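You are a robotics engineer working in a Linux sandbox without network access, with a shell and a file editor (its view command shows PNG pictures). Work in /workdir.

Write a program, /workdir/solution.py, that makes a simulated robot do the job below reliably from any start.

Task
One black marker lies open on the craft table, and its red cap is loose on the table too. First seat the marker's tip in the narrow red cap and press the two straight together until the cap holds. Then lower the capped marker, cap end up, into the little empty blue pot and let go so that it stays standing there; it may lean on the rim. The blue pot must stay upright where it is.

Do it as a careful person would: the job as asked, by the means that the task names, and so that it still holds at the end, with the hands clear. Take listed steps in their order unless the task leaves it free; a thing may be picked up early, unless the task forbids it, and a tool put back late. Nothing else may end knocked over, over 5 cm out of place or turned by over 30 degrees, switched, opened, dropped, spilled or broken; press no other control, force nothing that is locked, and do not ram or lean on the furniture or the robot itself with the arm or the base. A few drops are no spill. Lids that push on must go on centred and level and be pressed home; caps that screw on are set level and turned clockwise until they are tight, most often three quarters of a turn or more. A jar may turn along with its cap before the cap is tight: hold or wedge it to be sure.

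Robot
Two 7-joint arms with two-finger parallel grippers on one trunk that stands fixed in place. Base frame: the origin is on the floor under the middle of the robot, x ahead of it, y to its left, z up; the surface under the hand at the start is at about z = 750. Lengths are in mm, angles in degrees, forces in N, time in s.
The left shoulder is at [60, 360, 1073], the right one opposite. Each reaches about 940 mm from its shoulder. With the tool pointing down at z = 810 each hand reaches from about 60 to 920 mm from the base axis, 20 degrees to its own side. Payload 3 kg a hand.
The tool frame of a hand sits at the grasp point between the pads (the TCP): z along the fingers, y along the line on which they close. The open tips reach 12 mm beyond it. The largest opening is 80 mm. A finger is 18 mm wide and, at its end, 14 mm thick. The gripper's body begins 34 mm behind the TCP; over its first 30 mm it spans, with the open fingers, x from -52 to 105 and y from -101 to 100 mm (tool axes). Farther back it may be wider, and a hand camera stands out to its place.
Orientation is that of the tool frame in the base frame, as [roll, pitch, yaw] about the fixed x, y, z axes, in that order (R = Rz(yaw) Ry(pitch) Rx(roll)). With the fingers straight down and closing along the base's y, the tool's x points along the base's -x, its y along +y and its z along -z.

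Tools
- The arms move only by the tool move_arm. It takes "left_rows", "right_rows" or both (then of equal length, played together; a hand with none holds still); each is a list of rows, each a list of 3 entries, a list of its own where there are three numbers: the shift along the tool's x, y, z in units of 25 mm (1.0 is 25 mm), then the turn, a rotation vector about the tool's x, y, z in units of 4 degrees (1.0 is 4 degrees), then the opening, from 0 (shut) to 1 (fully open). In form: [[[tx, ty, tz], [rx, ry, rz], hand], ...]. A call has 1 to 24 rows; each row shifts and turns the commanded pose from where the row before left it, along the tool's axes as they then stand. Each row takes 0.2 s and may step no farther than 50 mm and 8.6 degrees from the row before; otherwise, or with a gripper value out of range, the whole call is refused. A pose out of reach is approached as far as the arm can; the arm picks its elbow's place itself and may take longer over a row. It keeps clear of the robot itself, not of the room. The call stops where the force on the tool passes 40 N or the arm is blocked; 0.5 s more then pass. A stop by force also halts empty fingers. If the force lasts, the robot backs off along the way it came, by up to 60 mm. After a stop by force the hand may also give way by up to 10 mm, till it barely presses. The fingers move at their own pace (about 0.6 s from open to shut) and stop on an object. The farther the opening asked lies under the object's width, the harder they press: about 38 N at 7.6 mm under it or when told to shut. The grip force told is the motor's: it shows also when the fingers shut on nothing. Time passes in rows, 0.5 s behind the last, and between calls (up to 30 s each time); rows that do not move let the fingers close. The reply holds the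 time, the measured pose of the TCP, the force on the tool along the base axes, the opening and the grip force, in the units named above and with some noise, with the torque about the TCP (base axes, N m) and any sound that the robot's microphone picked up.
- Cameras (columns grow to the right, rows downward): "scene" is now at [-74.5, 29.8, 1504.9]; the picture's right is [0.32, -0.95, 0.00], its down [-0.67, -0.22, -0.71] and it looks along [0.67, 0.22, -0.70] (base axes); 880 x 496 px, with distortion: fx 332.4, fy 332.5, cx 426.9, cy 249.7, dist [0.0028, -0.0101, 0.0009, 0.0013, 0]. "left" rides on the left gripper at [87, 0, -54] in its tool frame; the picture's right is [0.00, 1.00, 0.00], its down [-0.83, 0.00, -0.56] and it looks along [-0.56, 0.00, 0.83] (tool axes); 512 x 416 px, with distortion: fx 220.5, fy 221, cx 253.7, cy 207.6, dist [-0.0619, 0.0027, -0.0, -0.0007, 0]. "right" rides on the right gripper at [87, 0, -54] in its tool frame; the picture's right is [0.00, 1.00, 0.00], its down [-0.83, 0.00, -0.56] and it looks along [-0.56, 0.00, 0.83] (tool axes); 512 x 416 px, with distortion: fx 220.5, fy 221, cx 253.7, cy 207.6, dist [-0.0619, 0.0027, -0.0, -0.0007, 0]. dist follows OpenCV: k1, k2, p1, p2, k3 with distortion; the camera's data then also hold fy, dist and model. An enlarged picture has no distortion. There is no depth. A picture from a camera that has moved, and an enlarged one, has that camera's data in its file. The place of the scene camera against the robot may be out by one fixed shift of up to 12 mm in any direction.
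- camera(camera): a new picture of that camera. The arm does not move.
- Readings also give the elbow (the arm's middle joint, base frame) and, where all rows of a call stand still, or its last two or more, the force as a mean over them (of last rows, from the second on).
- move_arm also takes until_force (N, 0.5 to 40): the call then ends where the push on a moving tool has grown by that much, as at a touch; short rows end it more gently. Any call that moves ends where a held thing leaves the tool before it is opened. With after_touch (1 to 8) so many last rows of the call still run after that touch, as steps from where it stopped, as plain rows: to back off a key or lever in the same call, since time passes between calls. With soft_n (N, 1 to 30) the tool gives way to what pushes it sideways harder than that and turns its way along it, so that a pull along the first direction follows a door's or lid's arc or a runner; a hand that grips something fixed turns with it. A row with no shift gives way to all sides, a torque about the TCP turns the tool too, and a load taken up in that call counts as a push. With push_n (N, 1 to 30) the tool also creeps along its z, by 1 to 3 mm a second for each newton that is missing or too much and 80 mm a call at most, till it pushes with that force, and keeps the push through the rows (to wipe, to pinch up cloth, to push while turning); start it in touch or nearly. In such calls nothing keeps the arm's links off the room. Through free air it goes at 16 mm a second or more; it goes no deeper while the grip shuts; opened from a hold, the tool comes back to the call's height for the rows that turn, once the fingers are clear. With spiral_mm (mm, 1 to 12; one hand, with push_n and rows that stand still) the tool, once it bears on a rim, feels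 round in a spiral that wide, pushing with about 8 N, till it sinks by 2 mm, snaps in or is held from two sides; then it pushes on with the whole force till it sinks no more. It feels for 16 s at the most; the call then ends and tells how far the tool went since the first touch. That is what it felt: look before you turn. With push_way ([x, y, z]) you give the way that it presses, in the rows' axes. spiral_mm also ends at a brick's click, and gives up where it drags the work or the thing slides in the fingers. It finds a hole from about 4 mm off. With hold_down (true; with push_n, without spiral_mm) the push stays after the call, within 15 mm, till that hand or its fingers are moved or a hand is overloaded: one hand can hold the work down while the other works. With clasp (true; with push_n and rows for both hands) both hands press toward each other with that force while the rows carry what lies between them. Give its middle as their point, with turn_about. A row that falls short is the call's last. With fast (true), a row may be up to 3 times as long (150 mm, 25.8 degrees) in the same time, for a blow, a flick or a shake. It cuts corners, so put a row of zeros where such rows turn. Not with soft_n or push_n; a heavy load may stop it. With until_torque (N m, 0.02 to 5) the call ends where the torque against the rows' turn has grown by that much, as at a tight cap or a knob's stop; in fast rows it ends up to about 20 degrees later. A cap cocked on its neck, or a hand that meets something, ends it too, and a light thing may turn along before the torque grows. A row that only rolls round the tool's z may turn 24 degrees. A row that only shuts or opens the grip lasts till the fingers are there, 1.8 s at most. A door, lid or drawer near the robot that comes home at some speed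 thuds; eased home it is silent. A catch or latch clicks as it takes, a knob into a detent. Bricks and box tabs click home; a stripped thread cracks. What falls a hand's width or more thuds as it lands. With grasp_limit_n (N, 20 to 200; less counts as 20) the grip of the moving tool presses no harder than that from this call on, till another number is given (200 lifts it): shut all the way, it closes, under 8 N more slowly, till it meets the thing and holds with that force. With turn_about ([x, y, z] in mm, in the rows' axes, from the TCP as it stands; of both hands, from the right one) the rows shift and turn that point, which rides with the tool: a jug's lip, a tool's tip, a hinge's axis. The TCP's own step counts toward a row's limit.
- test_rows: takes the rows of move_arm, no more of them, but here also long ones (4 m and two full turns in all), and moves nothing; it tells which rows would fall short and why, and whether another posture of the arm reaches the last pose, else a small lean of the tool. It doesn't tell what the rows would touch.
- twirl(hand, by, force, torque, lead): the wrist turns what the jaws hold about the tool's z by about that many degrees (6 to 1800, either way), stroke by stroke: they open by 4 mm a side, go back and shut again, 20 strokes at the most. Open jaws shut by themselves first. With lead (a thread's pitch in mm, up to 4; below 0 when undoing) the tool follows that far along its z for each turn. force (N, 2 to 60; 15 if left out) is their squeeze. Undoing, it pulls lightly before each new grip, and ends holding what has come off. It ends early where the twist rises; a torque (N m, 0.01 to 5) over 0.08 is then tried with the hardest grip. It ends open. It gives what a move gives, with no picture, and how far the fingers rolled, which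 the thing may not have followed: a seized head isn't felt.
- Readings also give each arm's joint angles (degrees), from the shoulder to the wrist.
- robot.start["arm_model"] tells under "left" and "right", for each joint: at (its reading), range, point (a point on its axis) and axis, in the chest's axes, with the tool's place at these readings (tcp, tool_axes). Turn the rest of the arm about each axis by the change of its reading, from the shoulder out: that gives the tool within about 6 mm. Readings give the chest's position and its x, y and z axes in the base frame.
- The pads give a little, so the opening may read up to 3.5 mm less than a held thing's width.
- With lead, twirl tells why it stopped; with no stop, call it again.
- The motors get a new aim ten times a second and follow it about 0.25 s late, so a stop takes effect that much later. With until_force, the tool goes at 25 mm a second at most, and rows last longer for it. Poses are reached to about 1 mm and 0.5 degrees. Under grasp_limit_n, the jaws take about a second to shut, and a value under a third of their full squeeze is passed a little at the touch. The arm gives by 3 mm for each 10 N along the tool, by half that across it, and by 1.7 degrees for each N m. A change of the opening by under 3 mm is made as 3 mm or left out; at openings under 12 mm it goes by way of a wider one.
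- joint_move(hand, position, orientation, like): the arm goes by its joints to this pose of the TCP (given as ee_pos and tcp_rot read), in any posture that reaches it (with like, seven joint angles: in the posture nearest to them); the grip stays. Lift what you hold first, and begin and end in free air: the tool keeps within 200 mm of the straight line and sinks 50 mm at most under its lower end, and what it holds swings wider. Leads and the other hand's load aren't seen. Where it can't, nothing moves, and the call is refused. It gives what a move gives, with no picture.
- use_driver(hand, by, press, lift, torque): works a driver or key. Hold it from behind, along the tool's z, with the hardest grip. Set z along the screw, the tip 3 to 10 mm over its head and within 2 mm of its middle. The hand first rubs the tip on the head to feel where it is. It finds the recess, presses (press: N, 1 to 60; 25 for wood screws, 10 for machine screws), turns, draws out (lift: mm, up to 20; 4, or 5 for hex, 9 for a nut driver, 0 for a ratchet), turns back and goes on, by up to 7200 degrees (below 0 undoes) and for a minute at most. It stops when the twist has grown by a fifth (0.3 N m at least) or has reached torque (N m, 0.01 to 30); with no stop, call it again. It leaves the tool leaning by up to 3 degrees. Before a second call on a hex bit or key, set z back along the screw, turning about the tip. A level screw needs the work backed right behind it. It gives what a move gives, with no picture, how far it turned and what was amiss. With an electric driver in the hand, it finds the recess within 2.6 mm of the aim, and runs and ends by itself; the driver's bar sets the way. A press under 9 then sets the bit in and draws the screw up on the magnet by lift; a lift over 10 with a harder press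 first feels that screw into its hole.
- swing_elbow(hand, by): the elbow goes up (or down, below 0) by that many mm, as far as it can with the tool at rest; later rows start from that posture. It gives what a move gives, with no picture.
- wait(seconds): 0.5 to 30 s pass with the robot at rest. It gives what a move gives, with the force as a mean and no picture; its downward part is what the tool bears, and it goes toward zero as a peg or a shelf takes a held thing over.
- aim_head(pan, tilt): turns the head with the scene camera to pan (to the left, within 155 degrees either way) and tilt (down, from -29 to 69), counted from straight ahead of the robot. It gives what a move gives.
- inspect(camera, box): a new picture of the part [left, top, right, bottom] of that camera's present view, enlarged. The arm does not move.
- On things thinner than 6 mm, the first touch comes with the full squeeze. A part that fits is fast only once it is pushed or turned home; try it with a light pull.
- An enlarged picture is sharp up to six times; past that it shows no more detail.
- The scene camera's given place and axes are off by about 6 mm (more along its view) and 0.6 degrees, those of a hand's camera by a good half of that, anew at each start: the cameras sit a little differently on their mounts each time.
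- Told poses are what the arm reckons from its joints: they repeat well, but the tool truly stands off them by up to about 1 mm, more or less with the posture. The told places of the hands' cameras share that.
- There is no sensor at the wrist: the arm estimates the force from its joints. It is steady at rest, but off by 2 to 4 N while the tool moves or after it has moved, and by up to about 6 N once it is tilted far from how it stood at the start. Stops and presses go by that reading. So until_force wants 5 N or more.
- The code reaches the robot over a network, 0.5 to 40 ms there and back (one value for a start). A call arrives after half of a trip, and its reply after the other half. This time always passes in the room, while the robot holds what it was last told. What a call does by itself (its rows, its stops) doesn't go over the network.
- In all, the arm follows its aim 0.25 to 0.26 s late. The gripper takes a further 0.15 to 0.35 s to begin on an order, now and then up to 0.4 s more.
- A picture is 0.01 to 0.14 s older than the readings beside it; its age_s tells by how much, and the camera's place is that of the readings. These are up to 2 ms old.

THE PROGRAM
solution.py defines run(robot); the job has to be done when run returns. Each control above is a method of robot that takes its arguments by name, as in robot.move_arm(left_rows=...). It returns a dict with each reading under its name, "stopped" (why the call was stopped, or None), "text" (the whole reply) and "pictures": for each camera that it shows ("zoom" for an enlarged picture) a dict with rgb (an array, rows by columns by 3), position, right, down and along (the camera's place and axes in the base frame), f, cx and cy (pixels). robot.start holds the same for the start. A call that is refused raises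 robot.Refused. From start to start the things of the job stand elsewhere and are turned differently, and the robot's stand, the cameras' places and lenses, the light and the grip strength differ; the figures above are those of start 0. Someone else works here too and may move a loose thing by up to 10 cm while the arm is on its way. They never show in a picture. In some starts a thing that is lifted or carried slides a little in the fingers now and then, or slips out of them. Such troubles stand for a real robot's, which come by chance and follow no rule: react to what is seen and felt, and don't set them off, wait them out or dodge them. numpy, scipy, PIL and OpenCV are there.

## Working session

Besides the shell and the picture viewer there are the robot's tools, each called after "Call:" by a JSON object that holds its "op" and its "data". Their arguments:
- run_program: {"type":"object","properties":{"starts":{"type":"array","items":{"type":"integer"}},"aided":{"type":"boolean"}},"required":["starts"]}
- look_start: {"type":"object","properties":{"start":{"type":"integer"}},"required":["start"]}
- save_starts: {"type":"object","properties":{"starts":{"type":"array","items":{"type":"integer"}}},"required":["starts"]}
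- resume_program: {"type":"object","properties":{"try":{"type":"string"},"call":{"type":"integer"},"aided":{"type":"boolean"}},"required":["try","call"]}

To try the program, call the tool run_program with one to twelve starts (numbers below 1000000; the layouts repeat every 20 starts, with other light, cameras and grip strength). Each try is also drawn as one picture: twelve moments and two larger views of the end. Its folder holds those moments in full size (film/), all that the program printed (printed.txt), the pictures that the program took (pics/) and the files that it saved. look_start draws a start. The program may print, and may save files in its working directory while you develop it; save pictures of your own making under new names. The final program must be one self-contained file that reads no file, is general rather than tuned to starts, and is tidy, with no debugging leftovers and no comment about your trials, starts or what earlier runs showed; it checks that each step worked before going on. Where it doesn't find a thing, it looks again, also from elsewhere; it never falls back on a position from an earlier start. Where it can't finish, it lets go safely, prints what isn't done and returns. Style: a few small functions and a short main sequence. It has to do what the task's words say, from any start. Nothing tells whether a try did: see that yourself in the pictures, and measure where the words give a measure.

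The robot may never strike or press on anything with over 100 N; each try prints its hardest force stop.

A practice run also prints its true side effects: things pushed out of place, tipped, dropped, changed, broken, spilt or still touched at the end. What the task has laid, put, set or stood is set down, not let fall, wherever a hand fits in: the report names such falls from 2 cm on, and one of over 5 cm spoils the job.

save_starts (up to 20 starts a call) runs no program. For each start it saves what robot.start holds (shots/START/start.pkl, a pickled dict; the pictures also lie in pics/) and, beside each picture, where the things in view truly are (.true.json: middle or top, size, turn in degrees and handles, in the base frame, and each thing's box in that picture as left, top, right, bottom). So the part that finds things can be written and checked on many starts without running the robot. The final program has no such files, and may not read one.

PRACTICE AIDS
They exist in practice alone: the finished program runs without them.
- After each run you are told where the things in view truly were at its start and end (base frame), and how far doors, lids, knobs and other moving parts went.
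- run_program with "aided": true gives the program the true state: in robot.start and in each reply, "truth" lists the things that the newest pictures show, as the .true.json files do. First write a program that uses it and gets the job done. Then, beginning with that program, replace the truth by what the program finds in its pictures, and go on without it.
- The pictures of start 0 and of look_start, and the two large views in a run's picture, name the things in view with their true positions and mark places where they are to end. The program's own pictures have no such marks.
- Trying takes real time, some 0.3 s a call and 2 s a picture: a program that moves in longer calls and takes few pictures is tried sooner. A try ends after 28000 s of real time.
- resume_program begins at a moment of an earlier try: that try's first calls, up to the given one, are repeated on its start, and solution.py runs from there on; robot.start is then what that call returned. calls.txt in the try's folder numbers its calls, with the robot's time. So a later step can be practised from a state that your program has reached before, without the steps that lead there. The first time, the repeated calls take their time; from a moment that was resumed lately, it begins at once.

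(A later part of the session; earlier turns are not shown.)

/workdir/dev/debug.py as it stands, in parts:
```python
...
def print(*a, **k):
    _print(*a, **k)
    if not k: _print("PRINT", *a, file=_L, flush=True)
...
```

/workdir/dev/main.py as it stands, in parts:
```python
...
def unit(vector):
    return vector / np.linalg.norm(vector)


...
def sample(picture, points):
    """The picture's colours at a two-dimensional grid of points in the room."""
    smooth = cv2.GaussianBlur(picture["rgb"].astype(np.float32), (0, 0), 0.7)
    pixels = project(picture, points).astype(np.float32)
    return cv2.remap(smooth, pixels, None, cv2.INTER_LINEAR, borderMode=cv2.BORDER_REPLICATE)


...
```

Call:
{"op": "run_program", "data": {"starts": [0], "aided": true}}

```text
start 0: the program ran to its end; ended at 112 s after 81 calls; force stops 0; side effects: none; picture: runs/012_start0/film.png
truly, at the start (base frame, mm): red marker middle [420.0, 7.0, 756.0], turned 180.0 degrees; painted mini pot middle [624.0, -182.0, 770.0], turned -142.0 degrees; lemon yellow marker cap middle [680.0, 193.0, 838.0], turned -175.0 degrees; grey marker cap middle [693.0, 164.0, 845.0], turned -116.0 degrees; royal blue marker cap middle [716.0, 186.0, 858.0], turned 3.0 degrees; white marker cap middle [687.0, 219.0, 839.0], turned 165.0 degrees; lilac marker cap middle [720.0, 174.0, 858.0], turned 160.0 degrees; mint marker cap middle [706.0, 148.0, 842.0], turned -126.0 degrees; ivory marker cap middle [728.0, 196.0, 857.0], turned 30.0 degrees; bunny tail middle [654.0, 123.0, 799.0], turned 180.0 degrees; statice sprig middle [641.0, 99.0, 793.0], turned 180.0 degrees; cotton boll middle [648.0, 137.0, 791.0], turned 180.0 degrees; pale pink marker cap middle [712.0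, 236.0, 840.0], turned 7.0 degrees; small cotton boll middle [637.0, 109.0, 788.0], turned 180.0 degrees; straw flower middle [670.0, 104.0, 799.0], turned 180.0 degrees; seed head middle [656.0, 96.0, 794.0], turned 180.0 degrees
truly, at the end (base frame, mm): red marker middle [638.0, -167.0, 802.0], turned -2.0 degrees; painted mini pot middle [624.0, -182.0, 770.0], turned -142.0 degrees; red marker cap middle [652.0, -146.0, 842.0], turned 174.0 degrees; clay-filled pot middle [679.0, 367.0, 770.0], turned 30.0 degrees; seed head middle [656.0, 96.0, 794.0], turned 180.0 degrees; statice sprig middle [641.0, 99.0, 793.0], turned 180.0 degrees; clay-filled pot middle [700.0, 442.0, 770.0], turned 180.0 degrees; straw flower middle [670.0, 104.0, 799.0], turned 180.0 degrees; small cotton boll middle [637.0, 109.0, 788.0], turned 180.0 degrees; flat-back gem middle [639.0, 83.0, 752.0], turned 180.0 degrees; bunny tail middle [654.0, 123.0, 799.0], turned 180.0 degrees; dried flower pot middle [662.0, 112.0, 770.0], turned 180.0 degrees; label sheet middle [812.0, 13.0, 758.0], turned 179.0 degrees; mint marker cap middle [706.0, 148.0, 842.0], turned -126.0 degrees; sponge middle [575.0, 690.0, 766.0]; cotton boll middle [648.0, 137.0, 791.0], turned 180.0 degrees
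The capped marker stands in the blue pot.
```

```bash
cd /workdir && cat > dev/lg.sh <<'E'
# short log: only step results; lg.sh runprefix [full]
for d in /workdir/runs/$1*; do echo "== $(basename $d)"; if [ -n "$2" ]; then cut -c1-${3:-230} $d/log.txt | grep -v '^>' ; else grep -E '^<|PRINT|MOVED|Error|thud|pop|left the|  test' $d/log.txt | sed -E 's/array//g; s/np\.(True|False)_/\1/g; s/ +/ /g' | cut -c1-230; fi; done
E
sh dev/lg.sh 012; grep -c pic runs/012*/log.txt
```

```text
== 012_start0
< calibrate [2.3, 2.2, -4.08, 0.16, -0.14, -0.38]
< calibrate [1.49, 3.78, 0.02, 0.45, 0.19, -0.13]
< study_pot ({'centre': ([ 625. , -181.5, 790. ])}, 'marker[420, 7, 756]y180t90 pot[624, -182, 770]y-142t0 cap[418, 100, 770]y180t0')
< study_marker ({'centre': ([418.7, 5.9, 756.3]), 'direction': ([0., 1., 0.])}, 'marker[420, 7, 756]y180t90 pot[624, -182, 770]y-142t0 cap[418, 100, 770]y180t0')
< pick (None, 'marker[418, 8, 844]y180t89 pot[624, -182, 770]y-142t0 cap[418, 100, 770]y180t0')
< wears_cap (False, 'marker[418, 8, 844]y180t89 pot[624, -182, 770]y-142t0 cap[418, 100, 770]y180t0')
< study_cap ({'centre': ([421.5, 101. , 790. ]), 'direction': ([-0., -0., -1.])}, 'marker[421, 430, 895]y-90t89 pot[624, -182, 770]y-142t0 cap[418, 100, 770]y180t0')
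< pick (None, 'marker[421, 430, 895]y-90t89 pot[624, -182, 770]y-142t0 cap[418, 101, 839]y-179t1')
< hold_up (None, 'marker[490, 3, 878]y3t1 pot[624, -182, 770]y-142t0 cap[486, -100, 920]y179t1')
< measure_marker (([82.3, -0.3, 5.8]), ([57.3, -0.6, -1.1]), 'base', ([490. , 4. , 932.3]), ([ 0.6, 1.1, 57.3]), 'marker[490, 4, 878]y3t1 pot[624, -182, 770]y-142t0 cap[487, -51, 957]y178t1')
< measure_cap (([ 2.4, 0.9, 32.3]), ([-0.1, -0.1, 57.3]), 'base', ([488.1, -50.2, 935.6]), ([ -0.3, 0.2, -57.3]), 'marker[490, 4, 878]y3t1 pot[624, -182, 770]y-142t0 cap[487, -51, 957]y178t1')
< measure_marker (([82.6, 0. , 3.8]), ([57.3, -0.1, -1.8]), 'base', ([489.6, 5.8, 932.7]), ([ 0.1, 1.8, 57.3]), 'marker[490, 4, 878]y3t1 pot[624, -182, 770]y-142t0 cap[489, 4, 949]y178t0')
< measure_cap (([ 2.3, 1.5, 33.7]), ([-0.8, 0.6, 57.3]), 'base', ([490.1, 4.9, 926.7]), ([ 0.1, -0.2, -57.3]), 'marker[490, 4, 878]y3t1 pot[624, -182, 770]y-142t0 cap[489, 4, 949]y178t0')
< line_up (None, 'marker[490, 4, 878]y3t1 pot[624, -182, 770]y-142t0 cap[489, 4, 949]y178t0')
< press_on (None, 'marker[490, 4, 872]y3t1 pot[624, -182, 770]y-142t0 cap[489, 5, 919]y179t1')
< hand_over (None, 'marker[490, 4, 877]y3t0 pot[624, -182, 770]y-142t0 cap[488, 4, 924]y179t0')
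< study_pot ({'centre': ([ 625. , -181.4, 790. ])}, 'marker[622, -137, 878]y3t0 pot[624, -182, 770]y-142t0 cap[620, -137, 925]y179t0')
< measure_hanging (([ 2.3, 1.5, 33.7]), ([-0.8, 0.6, 57.3]), 'base', ([ 622.2, -135.8, 901.6]), ([ 0.9, 0.6, -57.3]), 'marker[622, -137, 878]y3t0 pot[624, -182, 770]y-142t0 cap[620, -137, 925]y179t0')
< pot_surrounds_marker (True, 'marker[625, -183, 824]y3t1 pot[624, -182, 770]y-142t0 cap[624, -182, 871]y179t1')
< lower_into_pot (None, 'marker[638, -167, 802]y-2t33 pot[624, -182, 770]y-142t0 cap[652, -146, 842]y174t33')
< stands_in_pot (True, 'marker[638, -167, 802]y-2t33 pot[624, -182, 770]y-142t0 cap[652, -146, 842]y174t33')
PRINT The capped marker stands in the blue pot.
28
```

Call:
{"op": "run_program", "data": {"starts": [1,2,3,5,6,7], "aided": true}}

```text
start 1: the program ran to its end; ended at 115 s after 90 calls; force stops 0; side effects: none; picture: runs/013_start1/film.png
truly, at the start (base frame, mm): red marker middle [470.0, 7.0, 756.0], turned -180.0 degrees; painted mini pot middle [503.0, -348.0, 770.0], turned 85.0 degrees; royal blue marker cap middle [765.0, 186.0, 858.0], turned 3.0 degrees; lemon yellow marker cap middle [730.0, 193.0, 838.0], turned -175.0 degrees; grey marker cap middle [743.0, 164.0, 845.0], turned -116.0 degrees; lilac marker cap middle [769.0, 174.0, 858.0], turned 160.0 degrees; white marker cap middle [737.0, 219.0, 839.0], turned 165.0 degrees; ivory marker cap middle [778.0, 197.0, 857.0], turned 30.0 degrees; mint marker cap middle [756.0, 148.0, 842.0], turned -126.0 degrees; pale pink marker cap middle [761.0, 236.0, 840.0], turned 7.0 degrees; violet marker cap middle [791.0, 178.0, 849.0], turned -38.0 degrees; salmon marker cap middle [791.0, 161.0, 848.0], turned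 -87.0 degrees; petrol marker cap middle [783.0, 245.0, 839.0], turned 38.0 degrees; grass green marker cap middle [815.0, 214.0, 857.0], turned 144.0 degrees; lime marker cap middle [813.0, 181.0, 850.0], turned -23.0 degrees; bunny tail middle [704.0, 123.0, 799.0], turned -180.0 degrees
truly, at the end (base frame, mm): red marker middle [516.0, -364.0, 802.0], turned 9.0 degrees; painted mini pot middle [503.0, -348.0, 770.0], turned 85.0 degrees; red marker cap middle [531.0, -384.0, 842.0], turned -174.0 degrees; clay-filled pot middle [728.0, 368.0, 770.0], turned 30.0 degrees; clay-filled pot middle [750.0, 442.0, 770.0], turned 180.0 degrees; sponge middle [625.0, 690.0, 766.0]; white marker cap middle [737.0, 219.0, 839.0], turned 165.0 degrees; pale pink marker cap middle [761.0, 236.0, 840.0], turned 7.0 degrees; lemon yellow marker cap middle [730.0, 193.0, 838.0], turned -175.0 degrees; foam brush middle [757.0, 528.0, 763.0], turned -163.0 degrees; clay-filled pot middle [803.0, 382.0, 770.0], turned -40.0 degrees; foam brush middle [776.0, 503.0, 765.0], turned -179.0 degrees; glitter tube middle [780.0, 297.0, 758.0], turned -167.0 degrees; steel dish middle [779.0, 298.0, 756.0], turned -180.0 degrees; petrol marker cap middle [783.0, 245.0, 839.0], turned 38.0 degrees; foam brush middle [779.0, 515.0, 756.0], turned 161.0 degrees
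The capped marker stands in the blue pot.

start 2: the program ran to its end; ended at 117 s after 89 calls; force stops 0; side effects: none; picture: runs/013_start2/film.png
truly, at the start (base frame, mm): red marker middle [520.0, 107.0, 756.0], turned 180.0 degrees; painted mini pot middle [634.0, -211.0, 770.0], turned 152.0 degrees; lemon yellow marker cap middle [780.0, 293.0, 838.0], turned -175.0 degrees; grey marker cap middle [793.0, 264.0, 845.0], turned -116.0 degrees; white marker cap middle [788.0, 319.0, 839.0], turned 165.0 degrees; royal blue marker cap middle [816.0, 286.0, 858.0], turned 3.0 degrees; bunny tail middle [754.0, 223.0, 799.0], turned 180.0 degrees; mint marker cap middle [806.0, 248.0, 842.0], turned -126.0 degrees; statice sprig middle [741.0, 199.0, 793.0], turned 180.0 degrees; lilac marker cap middle [820.0, 273.0, 858.0], turned 160.0 degrees; cotton boll middle [748.0, 237.0, 791.0], turned 180.0 degrees; small cotton boll middle [737.0, 209.0, 788.0], turned 180.0 degrees; straw flower middle [770.0, 204.0, 799.0], turned 180.0 degrees; ivory marker cap middle [828.0, 296.0, 857.0], turned 30.0 degrees; red marker cap middle [518.0, 200.0, 770.0], turned 180.0 degrees; seed head middle [756.0, 196.0, 794.0], turned 180.0 degrees
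truly, at the end (base frame, mm): red marker middle [655.0, -213.0, 802.0], turned -2.0 degrees; painted mini pot middle [634.0, -211.0, 770.0], turned 152.0 degrees; red marker cap middle [679.0, -215.0, 843.0], turned 176.0 degrees; clay-filled pot middle [779.0, 467.0, 770.0], turned 30.0 degrees; white marker cap middle [788.0, 319.0, 839.0], turned 165.0 degrees; lemon yellow marker cap middle [780.0, 293.0, 838.0], turned -175.0 degrees; cotton boll middle [748.0, 237.0, 791.0], turned 180.0 degrees; small cotton boll middle [737.0, 209.0, 788.0], turned 180.0 degrees; pale pink marker cap middle [812.0, 336.0, 840.0], turned 7.0 degrees; bunny tail middle [754.0, 223.0, 799.0], turned 180.0 degrees; statice sprig middle [741.0, 199.0, 793.0], turned 180.0 degrees; grey marker cap middle [793.0, 264.0, 845.0], turned -116.0 degrees; clay-filled pot middle [800.0, 542.0, 770.0], turned 180.0 degrees; paper blossom middle [775.0, 241.0, 793.0], turned 180.0 degrees; royal blue marker cap middle [816.0, 286.0, 858.0], turned 3.0 degrees; white marker middle [801.0, 293.0, 801.0], turned 165.0 degrees
The capped marker stands in the blue pot.

start 3: the program ran to its end; ended at 117 s after 86 calls; force stops 0; side effects: none; picture: runs/013_start3/film.png
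truly, at the start (base frame, mm): red marker middle [520.0, 107.0, 756.0], turned -180.0 degrees; painted mini pot middle [722.0, -227.0, 770.0], turned 35.0 degrees; red marker cap middle [518.0, 200.0, 770.0], turned 180.0 degrees; statice sprig middle [741.0, 199.0, 793.0], turned 180.0 degrees; small cotton boll middle [737.0, 209.0, 788.0], turned 180.0 degrees; bunny tail middle [754.0, 223.0, 799.0], turned -180.0 degrees; seed head middle [756.0, 196.0, 794.0], turned 180.0 degrees; cotton boll middle [748.0, 238.0, 791.0], turned -180.0 degrees; straw flower middle [770.0, 204.0, 799.0], turned -180.0 degrees; grey marker cap middle [793.0, 264.0, 845.0], turned -116.0 degrees; lemon yellow marker cap middle [780.0, 293.0, 838.0], turned -175.0 degrees; berry sprig middle [777.0, 215.0, 795.0], turned 180.0 degrees; mint marker cap middle [806.0, 248.0, 842.0], turned -126.0 degrees; paper blossom middle [775.0, 241.0, 793.0], turned 180.0 degrees; dried flower pot middle [762.0, 212.0, 770.0], turned 180.0 degrees; white marker cap middle [787.0, 319.0, 839.0], turned 165.0 degrees
truly, at the end (base frame, mm): red marker middle [730.0, -207.0, 802.0], turned -2.0 degrees; painted mini pot middle [722.0, -227.0, 770.0], turned 35.0 degrees; red marker cap middle [735.0, -182.0, 842.0], turned -180.0 degrees; clay-filled pot middle [778.0, 468.0, 770.0], turned 30.0 degrees; white marker cap middle [787.0, 319.0, 839.0], turned 165.0 degrees; lemon yellow marker cap middle [780.0, 293.0, 838.0], turned -175.0 degrees; cotton boll middle [748.0, 238.0, 791.0], turned -180.0 degrees; small cotton boll middle [737.0, 209.0, 788.0], turned 180.0 degrees; pale pink marker cap middle [811.0, 336.0, 840.0], turned 7.0 degrees; bunny tail middle [754.0, 223.0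, 799.0], turned -180.0 degrees; statice sprig middle [741.0, 199.0, 793.0], turned 180.0 degrees; grey marker cap middle [793.0, 264.0, 845.0], turned -116.0 degrees; paper blossom middle [775.0, 241.0, 793.0], turned 180.0 degrees; clay-filled pot middle [800.0, 542.0, 770.0], turned 180.0 degrees; royal blue marker cap middle [815.0, 286.0, 858.0], turned 3.0 degrees; white marker middle [800.0, 293.0, 801.0], turned 165.0 degrees
The capped marker stands in the blue pot.

start 5: the program ran to its end; ended at 217 s after 160 calls; force stops 0; side effects: none; picture: runs/013_start5/film.png
truly, at the start (base frame, mm): red marker middle [470.0, 107.0, 756.0], turned -180.0 degrees; painted mini pot middle [656.0, -245.0, 770.0], turned -80.0 degrees; grey marker cap middle [743.0, 264.0, 845.0], turned -116.0 degrees; lemon yellow marker cap middle [730.0, 293.0, 838.0], turned -175.0 degrees; royal blue marker cap middle [765.0, 286.0, 858.0], turned 3.0 degrees; lilac marker cap middle [769.0, 274.0, 858.0], turned 160.0 degrees; white marker cap middle [737.0, 319.0, 839.0], turned 165.0 degrees; mint marker cap middle [756.0, 248.0, 842.0], turned -126.0 degrees; ivory marker cap middle [778.0, 297.0, 857.0], turned 30.0 degrees; bunny tail middle [704.0, 223.0, 799.0], turned -180.0 degrees; statice sprig middle [691.0, 199.0, 793.0], turned 180.0 degrees; straw flower middle [720.0, 204.0, 799.0], turned -180.0 degrees; pale pink marker cap middle [761.0, 336.0, 840.0], turned 7.0 degrees; cotton boll middle [698.0, 238.0, 791.0], turned -180.0 degrees; small cotton boll middle [687.0, 209.0, 788.0], turned 180.0 degrees; salmon marker cap middle [791.0, 261.0, 848.0], turned -87.0 degrees
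truly, at the end (base frame, mm): red marker middle [669.0, -228.0, 802.0], turned 1.0 degrees; painted mini pot middle [656.0, -245.0, 770.0], turned -80.0 degrees; red marker cap middle [682.0, -207.0, 842.0], turned 173.0 degrees; clay-filled pot middle [728.0, 468.0, 770.0], turned 30.0 degrees; white marker cap middle [737.0, 319.0, 839.0], turned 165.0 degrees; lemon yellow marker cap middle [730.0, 293.0, 838.0], turned -175.0 degrees; cotton boll middle [698.0, 238.0, 791.0], turned -180.0 degrees; pale pink marker cap middle [761.0, 336.0, 840.0], turned 7.0 degrees; small cotton boll middle [687.0, 209.0, 788.0], turned 180.0 degrees; grey marker cap middle [743.0, 264.0, 845.0], turned -116.0 degrees; bunny tail middle [704.0, 223.0, 799.0], turned -180.0 degrees; paper blossom middle [725.0, 241.0, 793.0], turned 180.0 degrees; statice sprig middle [691.0, 199.0, 793.0], turned 180.0 degrees; petrol marker cap middle [783.0, 345.0, 839.0], turned 38.0 degrees; royal blue marker cap middle [765.0, 286.0, 858.0], turned 3.0 degrees; white marker middle [750.0, 293.0, 801.0], turned 165.0 degrees
Trouble: the cap does not line up with the marker.
The capped marker stands in the blue pot.

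start 6: the program ran to its end; ended at 126 s after 97 calls; force stops 0; side effects: none; picture: runs/013_start6/film.png
truly, at the start (base frame, mm): red marker middle [520.0, 57.0, 756.0], turned 180.0 degrees; painted mini pot middle [680.0, -288.0, 770.0], turned 120.0 degrees; red marker cap middle [518.0, 150.0, 770.0], turned 180.0 degrees; lemon yellow marker cap middle [780.0, 243.0, 838.0], turned -175.0 degrees; small cotton boll middle [737.0, 159.0, 788.0], turned 180.0 degrees; statice sprig middle [741.0, 149.0, 793.0], turned 180.0 degrees; grey marker cap middle [793.0, 214.0, 845.0], turned -116.0 degrees; bunny tail middle [754.0, 173.0, 799.0], turned 180.0 degrees; white marker cap middle [788.0, 269.0, 839.0], turned 165.0 degrees; cotton boll middle [748.0, 187.0, 791.0], turned 180.0 degrees; seed head middle [756.0, 146.0, 794.0], turned 180.0 degrees; royal blue marker cap middle [816.0, 236.0, 858.0], turned 3.0 degrees; straw flower middle [770.0, 154.0, 799.0], turned 180.0 degrees; mint marker cap middle [806.0, 198.0, 842.0], turned -126.0 degrees; lilac marker cap middle [820.0, 223.0, 858.0], turned 160.0 degrees; paper blossom middle [775.0, 191.0, 793.0], turned 180.0 degrees
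truly, at the end (base frame, mm): red marker middle [681.0, -267.0, 802.0], turned -8.0 degrees; painted mini pot middle [680.0, -288.0, 770.0], turned 120.0 degrees; red marker cap middle [681.0, -241.0, 841.0], turned 176.0 degrees; clay-filled pot middle [779.0, 417.0, 770.0], turned 30.0 degrees; clay-filled pot middle [800.0, 492.0, 770.0], turned 180.0 degrees; white marker cap middle [788.0, 269.0, 839.0], turned 165.0 degrees; lemon yellow marker cap middle [780.0, 243.0, 838.0], turned -175.0 degrees; pale pink marker cap middle [812.0, 286.0, 840.0], turned 7.0 degrees; cotton boll middle [748.0, 187.0, 791.0], turned 180.0 degrees; grey marker cap middle [793.0, 214.0, 845.0], turned -116.0 degrees; bunny tail middle [754.0, 173.0, 799.0], turned 180.0 degrees; petrol marker cap middle [833.0, 295.0, 839.0], turned 38.0 degrees; glitter tube middle [830.0, 347.0, 758.0], turned -167.0 degrees; paper blossom middle [775.0, 191.0, 793.0], turned 180.0 degrees; steel dish middle [829.0, 348.0, 756.0], turned 180.0 degrees; royal blue marker cap middle [816.0, 236.0, 858.0], turned 3.0 degrees
The capped marker stands in the blue pot.

start 7: the program ran to its end; ended at 118 s after 87 calls; force stops 0; side effects: none; picture: runs/013_start7/film.png
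truly, at the start (base frame, mm): red marker middle [420.0, 7.0, 756.0], turned -180.0 degrees; painted mini pot middle [494.0, -414.0, 770.0], turned -167.0 degrees; red marker cap middle [418.0, 100.0, 770.0], turned 180.0 degrees; statice sprig middle [641.0, 99.0, 793.0], turned 180.0 degrees; small cotton boll middle [637.0, 109.0, 788.0], turned 180.0 degrees; seed head middle [656.0, 96.0, 794.0], turned 180.0 degrees; bunny tail middle [654.0, 123.0, 799.0], turned -180.0 degrees; straw flower middle [670.0, 104.0, 799.0], turned -180.0 degrees; grey marker cap middle [693.0, 164.0, 845.0], turned -116.0 degrees; cotton boll middle [648.0, 138.0, 791.0], turned -180.0 degrees; mint marker cap middle [706.0, 148.0, 842.0], turned -126.0 degrees; lemon yellow marker cap middle [680.0, 193.0, 838.0], turned -175.0 degrees; berry sprig middle [677.0, 115.0, 795.0], turned 180.0 degrees; lilac marker cap middle [719.0, 174.0, 858.0], turned 160.0 degrees; royal blue marker cap middle [715.0, 186.0, 858.0], turned 3.0 degrees; paper blossom middle [675.0, 141.0, 793.0], turned 180.0 degrees
truly, at the end (base frame, mm): red marker middle [515.0, -409.0, 802.0], turned -11.0 degrees; painted mini pot middle [494.0, -414.0, 770.0], turned -167.0 degrees; red marker cap middle [539.0, -402.0, 842.0], turned 167.0 degrees; clay-filled pot middle [678.0, 368.0, 770.0], turned 30.0 degrees; clay-filled pot middle [700.0, 442.0, 770.0], turned 180.0 degrees; sponge middle [575.0, 690.0, 766.0]; white marker cap middle [687.0, 219.0, 839.0], turned 165.0 degrees; pale pink marker cap middle [711.0, 236.0, 840.0], turned 7.0 degrees; clay-filled pot middle [753.0, 382.0, 770.0], turned -40.0 degrees; foam brush middle [726.0, 503.0, 765.0], turned -179.0 degrees; lemon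 yellow marker cap middle [680.0, 193.0, 838.0], turned -175.0 degrees; glitter tube middle [730.0, 297.0, 758.0], turned -167.0 degrees; foam brush middle [729.0, 515.0, 756.0], turned 161.0 degrees; steel dish middle [729.0, 298.0, 756.0], turned -180.0 degrees; petrol marker cap middle [733.0, 245.0, 839.0], turned 38.0 degrees; clay-filled pot middle [775.0, 457.0, 771.0], turned -110.0 degrees
The capped marker stands in the blue pot.
```

```bash
cd /workdir; sh dev/lg.sh 013 | grep -E '==|MOVED|PRINT|thud|pop|left the|study_|calib|test' | sed -E "s/'marker\[/ | m[/; s/\(\{'centre': //; s/'direction'://" | cut -c1-170
```

```text
== 013_start1
< calibrate [3.43, 3.77, 0.13, -0.06, -0.09, 0.3]
< calibrate [1.91, 1.54, 1.09, -0.52, 0.04, -0.23]
< study_pot ([ 502.5, -349.1, 790. ])},  | m[470, 7, 756]y-180t90 pot[503, -348, 770]y85t0 cap[468, 100, 770]y180t0')
< study_marker ([468.6, 4.2, 756.3]),  ([0., 1., 0.])},  | m[470, 7, 756]y-180t90 pot[503, -348, 770]y85t0 cap[468, 100, 770]y180t0')
< study_cap ([469.4, 100.5, 790. ]),  ([-0., -0., -1.])},  | m[419, 430, 891]y-90t90 pot[503, -348, 770]y85t0 cap[468, 100, 770]y180t0')
< study_pot ([ 502.7, -349.2, 790. ])},  | m[502, -304, 878]y3t0 pot[503, -348, 770]y85t0 cap[500, -304, 925]y180t0')
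PRINT The capped marker stands in the blue pot.
== 013_start2
< calibrate [4.46, -1.08, 3.26, -0.04, 0.09, -0.1]
< calibrate [0.24, 3.24, -3.07, 0.27, 0.2, 0.35]
< study_pot ([ 636.3, -212.2, 790. ])},  | m[520, 107, 756]y180t90 pot[634, -211, 770]y152t0 cap[518, 200, 770]y180t0')
< study_marker ([519.5, 105.2, 756.3]),  ([0., 1., 0.])},  | m[520, 107, 756]y180t90 pot[634, -211, 770]y152t0 cap[518, 200, 770]y180t0')
< study_cap ([522.1, 199.6, 790. ]),  ([-0., -0., -1.])},  | m[423, 430, 894]y-90t91 pot[634, -211, 770]y152t0 cap[518, 200, 770]y180t0')
< study_pot ([ 637.1, -212.9, 790. ])},  | m[635, -167, 879]y2t0 pot[634, -211, 770]y152t0 cap[634, -167, 926]y180t0')
PRINT The capped marker stands in the blue pot.
== 013_start3
< calibrate [-1.46, 1.13, 1.7, 0.12, -0.45, 0.08]
< calibrate [2.63, -1.04, -3.53, -0.01, 0.34, 0.13]
< study_pot ([ 724., -228., 790.])},  | m[520, 107, 756]y-180t90 pot[722, -227, 770]y35t0 cap[518, 200, 770]y180t0')
< study_marker ([521.1, 105.9, 756.3]),  ([0., 1., 0.])},  | m[520, 107, 756]y-180t90 pot[722, -227, 770]y35t0 cap[518, 200, 770]y180t0')
< study_cap ([521.1, 198.9, 790. ]),  ([-0., -0., -1.])},  | m[421, 429, 894]y-90t90 pot[722, -227, 770]y35t0 cap[518, 200, 770]y180t0')
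< study_pot ([ 723.6, -227.9, 790. ])},  | m[722, -183, 877]y-3t0 pot[722, -227, 770]y35t0 cap[720, -183, 924]y179t0')
PRINT The capped marker stands in the blue pot.
== 013_start5
< calibrate [-3.1, -0.66, 2.12, 0.04, -0.39, 0.24]
< calibrate [-2.72, -3.73, 4.48, -0.35, -0.12, -0.09]
< study_pot ([ 655. , -245.7, 790. ])},  | m[470, 107, 756]y-180t90 pot[656, -245, 770]y-80t0 cap[468, 200, 770]y180t0')
< study_marker ([468.3, 102.6, 756.3]),  ([0., 1., 0.])},  | m[470, 107, 756]y-180t90 pot[656, -245, 770]y-80t0 cap[468, 200, 770]y180t0')
< study_cap ([468.5, 199.4, 790. ]),  ([-0., -0., -1.])},  | m[420, 431, 893]y-90t90 pot[656, -245, 770]y-80t0 cap[468, 200, 770]y180t0')
PRINT Trouble: the cap does not line up with the marker.
< study_marker ([477.4, 232.2, 756.3]),  ([-0.4, 0.9, 0. ])},  | m[478, 237, 756]y-155t90 pot[656, -245, 770]y-80t0 cap[488, 9, 770]y-125t0')
< study_marker ([477.7, 232. , 756.3]),  ([-0.4, 0.9, 0. ])},  | m[478, 237, 756]y-155t90 pot[656, -245, 770]y-80t0 cap[488, 9, 770]y-125t0')
< study_cap ([487.4, 9.6, 790. ]),  ([-0., -0., -1.])},  | m[420, 431, 893]y-90t90 pot[656, -245, 770]y-80t0 cap[488, 9, 770]y-125t0')
< study_pot ([ 655.1, -245.5, 790. ])},  | m[657, -200, 875]y8t0 pot[656, -245, 770]y-80t0 cap[655, -200, 922]y-180t0')
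PRINT The capped marker stands in the blue pot.
== 013_start6
< calibrate [-1.37, 0.82, 2.88, -0.22, 0.02, -0.41]
< calibrate [0.18, -3.94, -3.92, -0.18, -0.03, -0.41]
< study_pot ([ 680.7, -289.2, 790. ])},  | m[520, 57, 756]y180t90 pot[680, -288, 770]y120t0 cap[518, 150, 770]y180t0')
< study_marker ([520.3, 53.4, 756.3]),  ([0., 1., 0.])},  | m[520, 57, 756]y180t90 pot[680, -288, 770]y120t0 cap[518, 150, 770]y180t0')
< study_cap ([520.4, 149.1, 790. ]),  ([-0., -0., -1.])},  | m[420, 431, 891]y-90t90 pot[680, -288, 770]y120t0 cap[518, 150, 770]y180t0')
< study_cap ([520.1, 149.2, 790. ]),  ([-0., -0., -1.])},  | m[420, 431, 891]y-90t90 pot[680, -288, 770]y120t0 cap[518, 150, 770]y180t0')
< study_pot ([ 681.9, -288.9, 790. ])},  | m[681, -244, 876]y-4t0 pot[680, -288, 770]y120t0 cap[679, -244, 923]y-180t0')
PRINT The capped marker stands in the blue pot.
== 013_start7
< calibrate [2.46, -0.67, 1.3, -0.0, -0.4, -0.07]
< calibrate [4.04, -0.51, -5.82, 0.0, -0.34, -0.16]
< study_pot ([ 496.7, -413.8, 790. ])},  | m[420, 7, 756]y-180t90 pot[494, -414, 770]y-167t0 cap[418, 100, 770]y180t0')
< study_marker ([418.3, 7.1, 756.3]),  ([0., 1., 0.])},  | m[420, 7, 756]y-180t90 pot[494, -414, 770]y-167t0 cap[418, 100, 770]y180t0')
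< study_cap ([422. , 101.3, 790. ]),  ([-0., -0., -1.])},  | m[424, 431, 895]y-90t90 pot[494, -414, 770]y-167t0 cap[418, 100, 770]y180t0')
< study_cap ([422. , 101.2, 790. ]),  ([-0., -0., -1.])},  | m[424, 431, 895]y-90t90 pot[494, -414, 770]y-167t0 cap[418, 100, 770]y180t0')
< study_pot ([ 496.8, -413.1, 790. ])},  | m[496, -368, 876]y2t1 pot[494, -414, 770]y-167t0 cap[494, -369, 923]y-180t1')
PRINT The capped marker stands in the blue pot.
```

```bash
cd /workdir && sh dev/lg.sh 013_start5 | grep -E 'measure|line_up|PRINT' | head -16 | sed -E "s/pot\[[^ ]* [^ ]* [^ ]*//; s/[()]//g"
```

```text
< measure_marker [85.7, 0.1, 6.2], [57.3, 0.1, -0. ], 'base', [489.3, 4.1, 935.9], [-0.1, 0. , 57.3], 'marker[490, 4, 880]y2t0  cap[489, -52, 957]y-180t1'
< measure_cap [ 0.1, 0. , 31.2], [ 0.2, 3.9, 57.2], 'base', [490.1, -52.4, 937. ], [ 0.3, 4.1, -57.2], 'marker[490, 4, 880]y2t0  cap[489, -52, 957]y-180t1'
< measure_marker [85.7, 0.1, 6.3], [57.3, 0.1, -0.2], 'base', [489.3, 3.7, 935.9], [-0.1, 0.2, 57.3], 'marker[490, 4, 880]y2t0  cap[489, 6, 953]y-180t4'
< measure_cap [-0.2, -0.8, 31.7], [-2.4, -4.4, 57.1], 'base', [490. , 4. , 931.9], [ 2.8, -8.5, -56.6], 'marker[490, 4, 880]y2t0  cap[489, 6, 953]y-180t4'
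< measure_marker [85.7, 0.1, 6.3], [57.3, 0.1, 0. ], 'base', [489.3, 3.6, 935.9], [-0.1, -0. , 57.3], 'marker[490, 4, 880]y2t0  cap[489, 3, 953]y-179t5'
< measure_cap [ 0.2, 0.1, 31.1], [-0.1, 4.2, 57.1], 'base', [489.4, 4.2, 932.7], [ -2.4, 8.4, -56.6], 'marker[490, 4, 880]y2t0  cap[489, 3, 953]y-179t5'
< measure_marker [85.9, 0.1, 6.5], [57.3, 0.1, -0.2], 'base', [489.3, 3.4, 936. ], [-0.1, 0.2, 57.3], 'marker[490, 4, 880]y2t0  cap[488, 5, 953]y-180t4'
< measure_cap [-0.1, -0.9, 31.8], [-2. , -5.5, 57. ], 'base', [489.4, 2.7, 931.9], [ 1.9, -9.5, -56.5], 'marker[490, 4, 880]y2t0  cap[488, 5, 953]y-180t4'
< measure_marker [85.7, 0.1, 6.5], [57.3, 0.1, 0.2], 'base', [489.3, 3.4, 935.9], [-0.1, -0.2, 57.3], 'marker[490, 4, 880]y2t0  cap[489, 2, 952]y-180t6'
< measure_cap [ 0.2, -1.2, 30.7], [ 0.7, -3.8, 57.2], 'base', [489. , 2.7, 932.4], [ -2.3, 1.3, -57.2], 'marker[490, 4, 880]y2t0  cap[489, 2, 952]y-180t6'
< measure_marker [85.7, 0.1, 6.4], [57.3, 0.1, 0. ], 'base', [489.4, 3.6, 935.8], [-0.1, -0. , 57.3], 'marker[490, 4, 880]y2t0  cap[488, 4, 952]y-180t4'
< measure_cap [ 0.1, 0.3, 31. ], [ 1.3, 5.3, 57. ], 'base', [488.9, 5.2, 932.2], [ -0.6, 9.3, -56.5], 'marker[490, 4, 880]y2t0  cap[488, 4, 952]y-180t4'
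PRINT Trouble: the cap does not line up with the marker.
< measure_marker [85.6, -0. , 4.9], [57.3, -0.1, -0.5], 'base', [489.3, 5.3, 934.7], [ 0.1, 0.5, 57.3], 'marker[490, 5, 878]y8t1  cap[489, -52, 955]y-180t1'
< measure_cap [-0.5, -0.4, 31.7], [ 0. , 2.6, 57.2], 'base', [490.7, -52.8, 935. ], [ -0. , 3. , -57.2], 'marker[490, 5, 878]y8t1  cap[489, -52, 955]y-180t1'
< measure_marker [85.6, 0.1, 5.3], [57.3, 0.1, -0.9], 'base', [489.3, 4.7, 934.6], [-0.1, 0.9, 57.3], 'marker[490, 5, 878]y8t1  cap[489, 7, 951]y-180t3'
```

```bash
cd /workdir && cat > /tmp/t.py <<'E'
import sys,pickle; sys.path.insert(0,'/workdir/dev')
from main import *
P=pickle.load(open('/workdir/runs/013_start5/pics.pkl','rb'))
for i,p in enumerate(P):
    if p['pts'] is not None and p['load'] is not None: print(i,p['side'],p['n'],p['rgb'].shape,end='; ')
def line(p): return p['tcp']+p['tool']@p['load'][0], p['tool']@p['load'][1]
ims=[]
idx=[i for i,p in enumerate(P) if p['side']=='left' and p['pts'] is not None and p['load'] is not None]
for i in idx[:3]:
    L,R=P[i],P[i+1]
    for pic in (L,R):
        for end,d,rng in ((*line(R),(-4,40)),(*line(L),(-4,80))):
            side=unit(np.cross(d,end-pic['position']))
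            run=np.arange(rng[0],rng[0]+84,0.125); ac=np.arange(-14,14,0.125)
            im=sample(pic,end-run[:,None,None]*d+ac[:,None]*side)
            im=np.clip(255*(im/255)**0.6,0,255).astype(np.uint8)[...,::-1].copy()
            for k in range(0,80,10): cv2.line(im,(0,32+k*8),(10,32+k*8),(0,255,255))
            for x in (-7,7): cv2.line(im,(112+x*8,0),(112+x*8,20),(0,255,255))
            ims.append(im)
cv2.imwrite('/tmp/m.png',np.hstack(ims[:8]))
E
python3 /tmp/t.py
```

```text
18 left 62 (416, 512, 3); 19 right 63 (416, 512, 3); 20 left 66 (416, 512, 3); 21 right 67 (416, 512, 3); 22 left 69 (416, 512, 3); 23 right 70 (416, 512, 3); 24 left 72 (416, 512, 3); 25 right 73 (416, 512, 3); 26 left 75 (416, 512, 3); 27 right 76 (416, 512, 3); 28 left 78 (416, 512, 3); 29 right 79 (416, 512, 3); 34 left 129 (416, 512, 3); 35 right 130 (416, 512, 3); 36 left 133 (416, 512, 3); 37 right 134 (416, 512, 3); 38 left 136 (416, 512, 3); 39 right 137 (416, 512, 3); 40 left 139 (416, 512, 3); 41 right 140 (416, 512, 3); 42 right 149 (416, 512, 3); 43 right 150 (416, 512, 3); 44 right 153 (416, 512, 3); 
```

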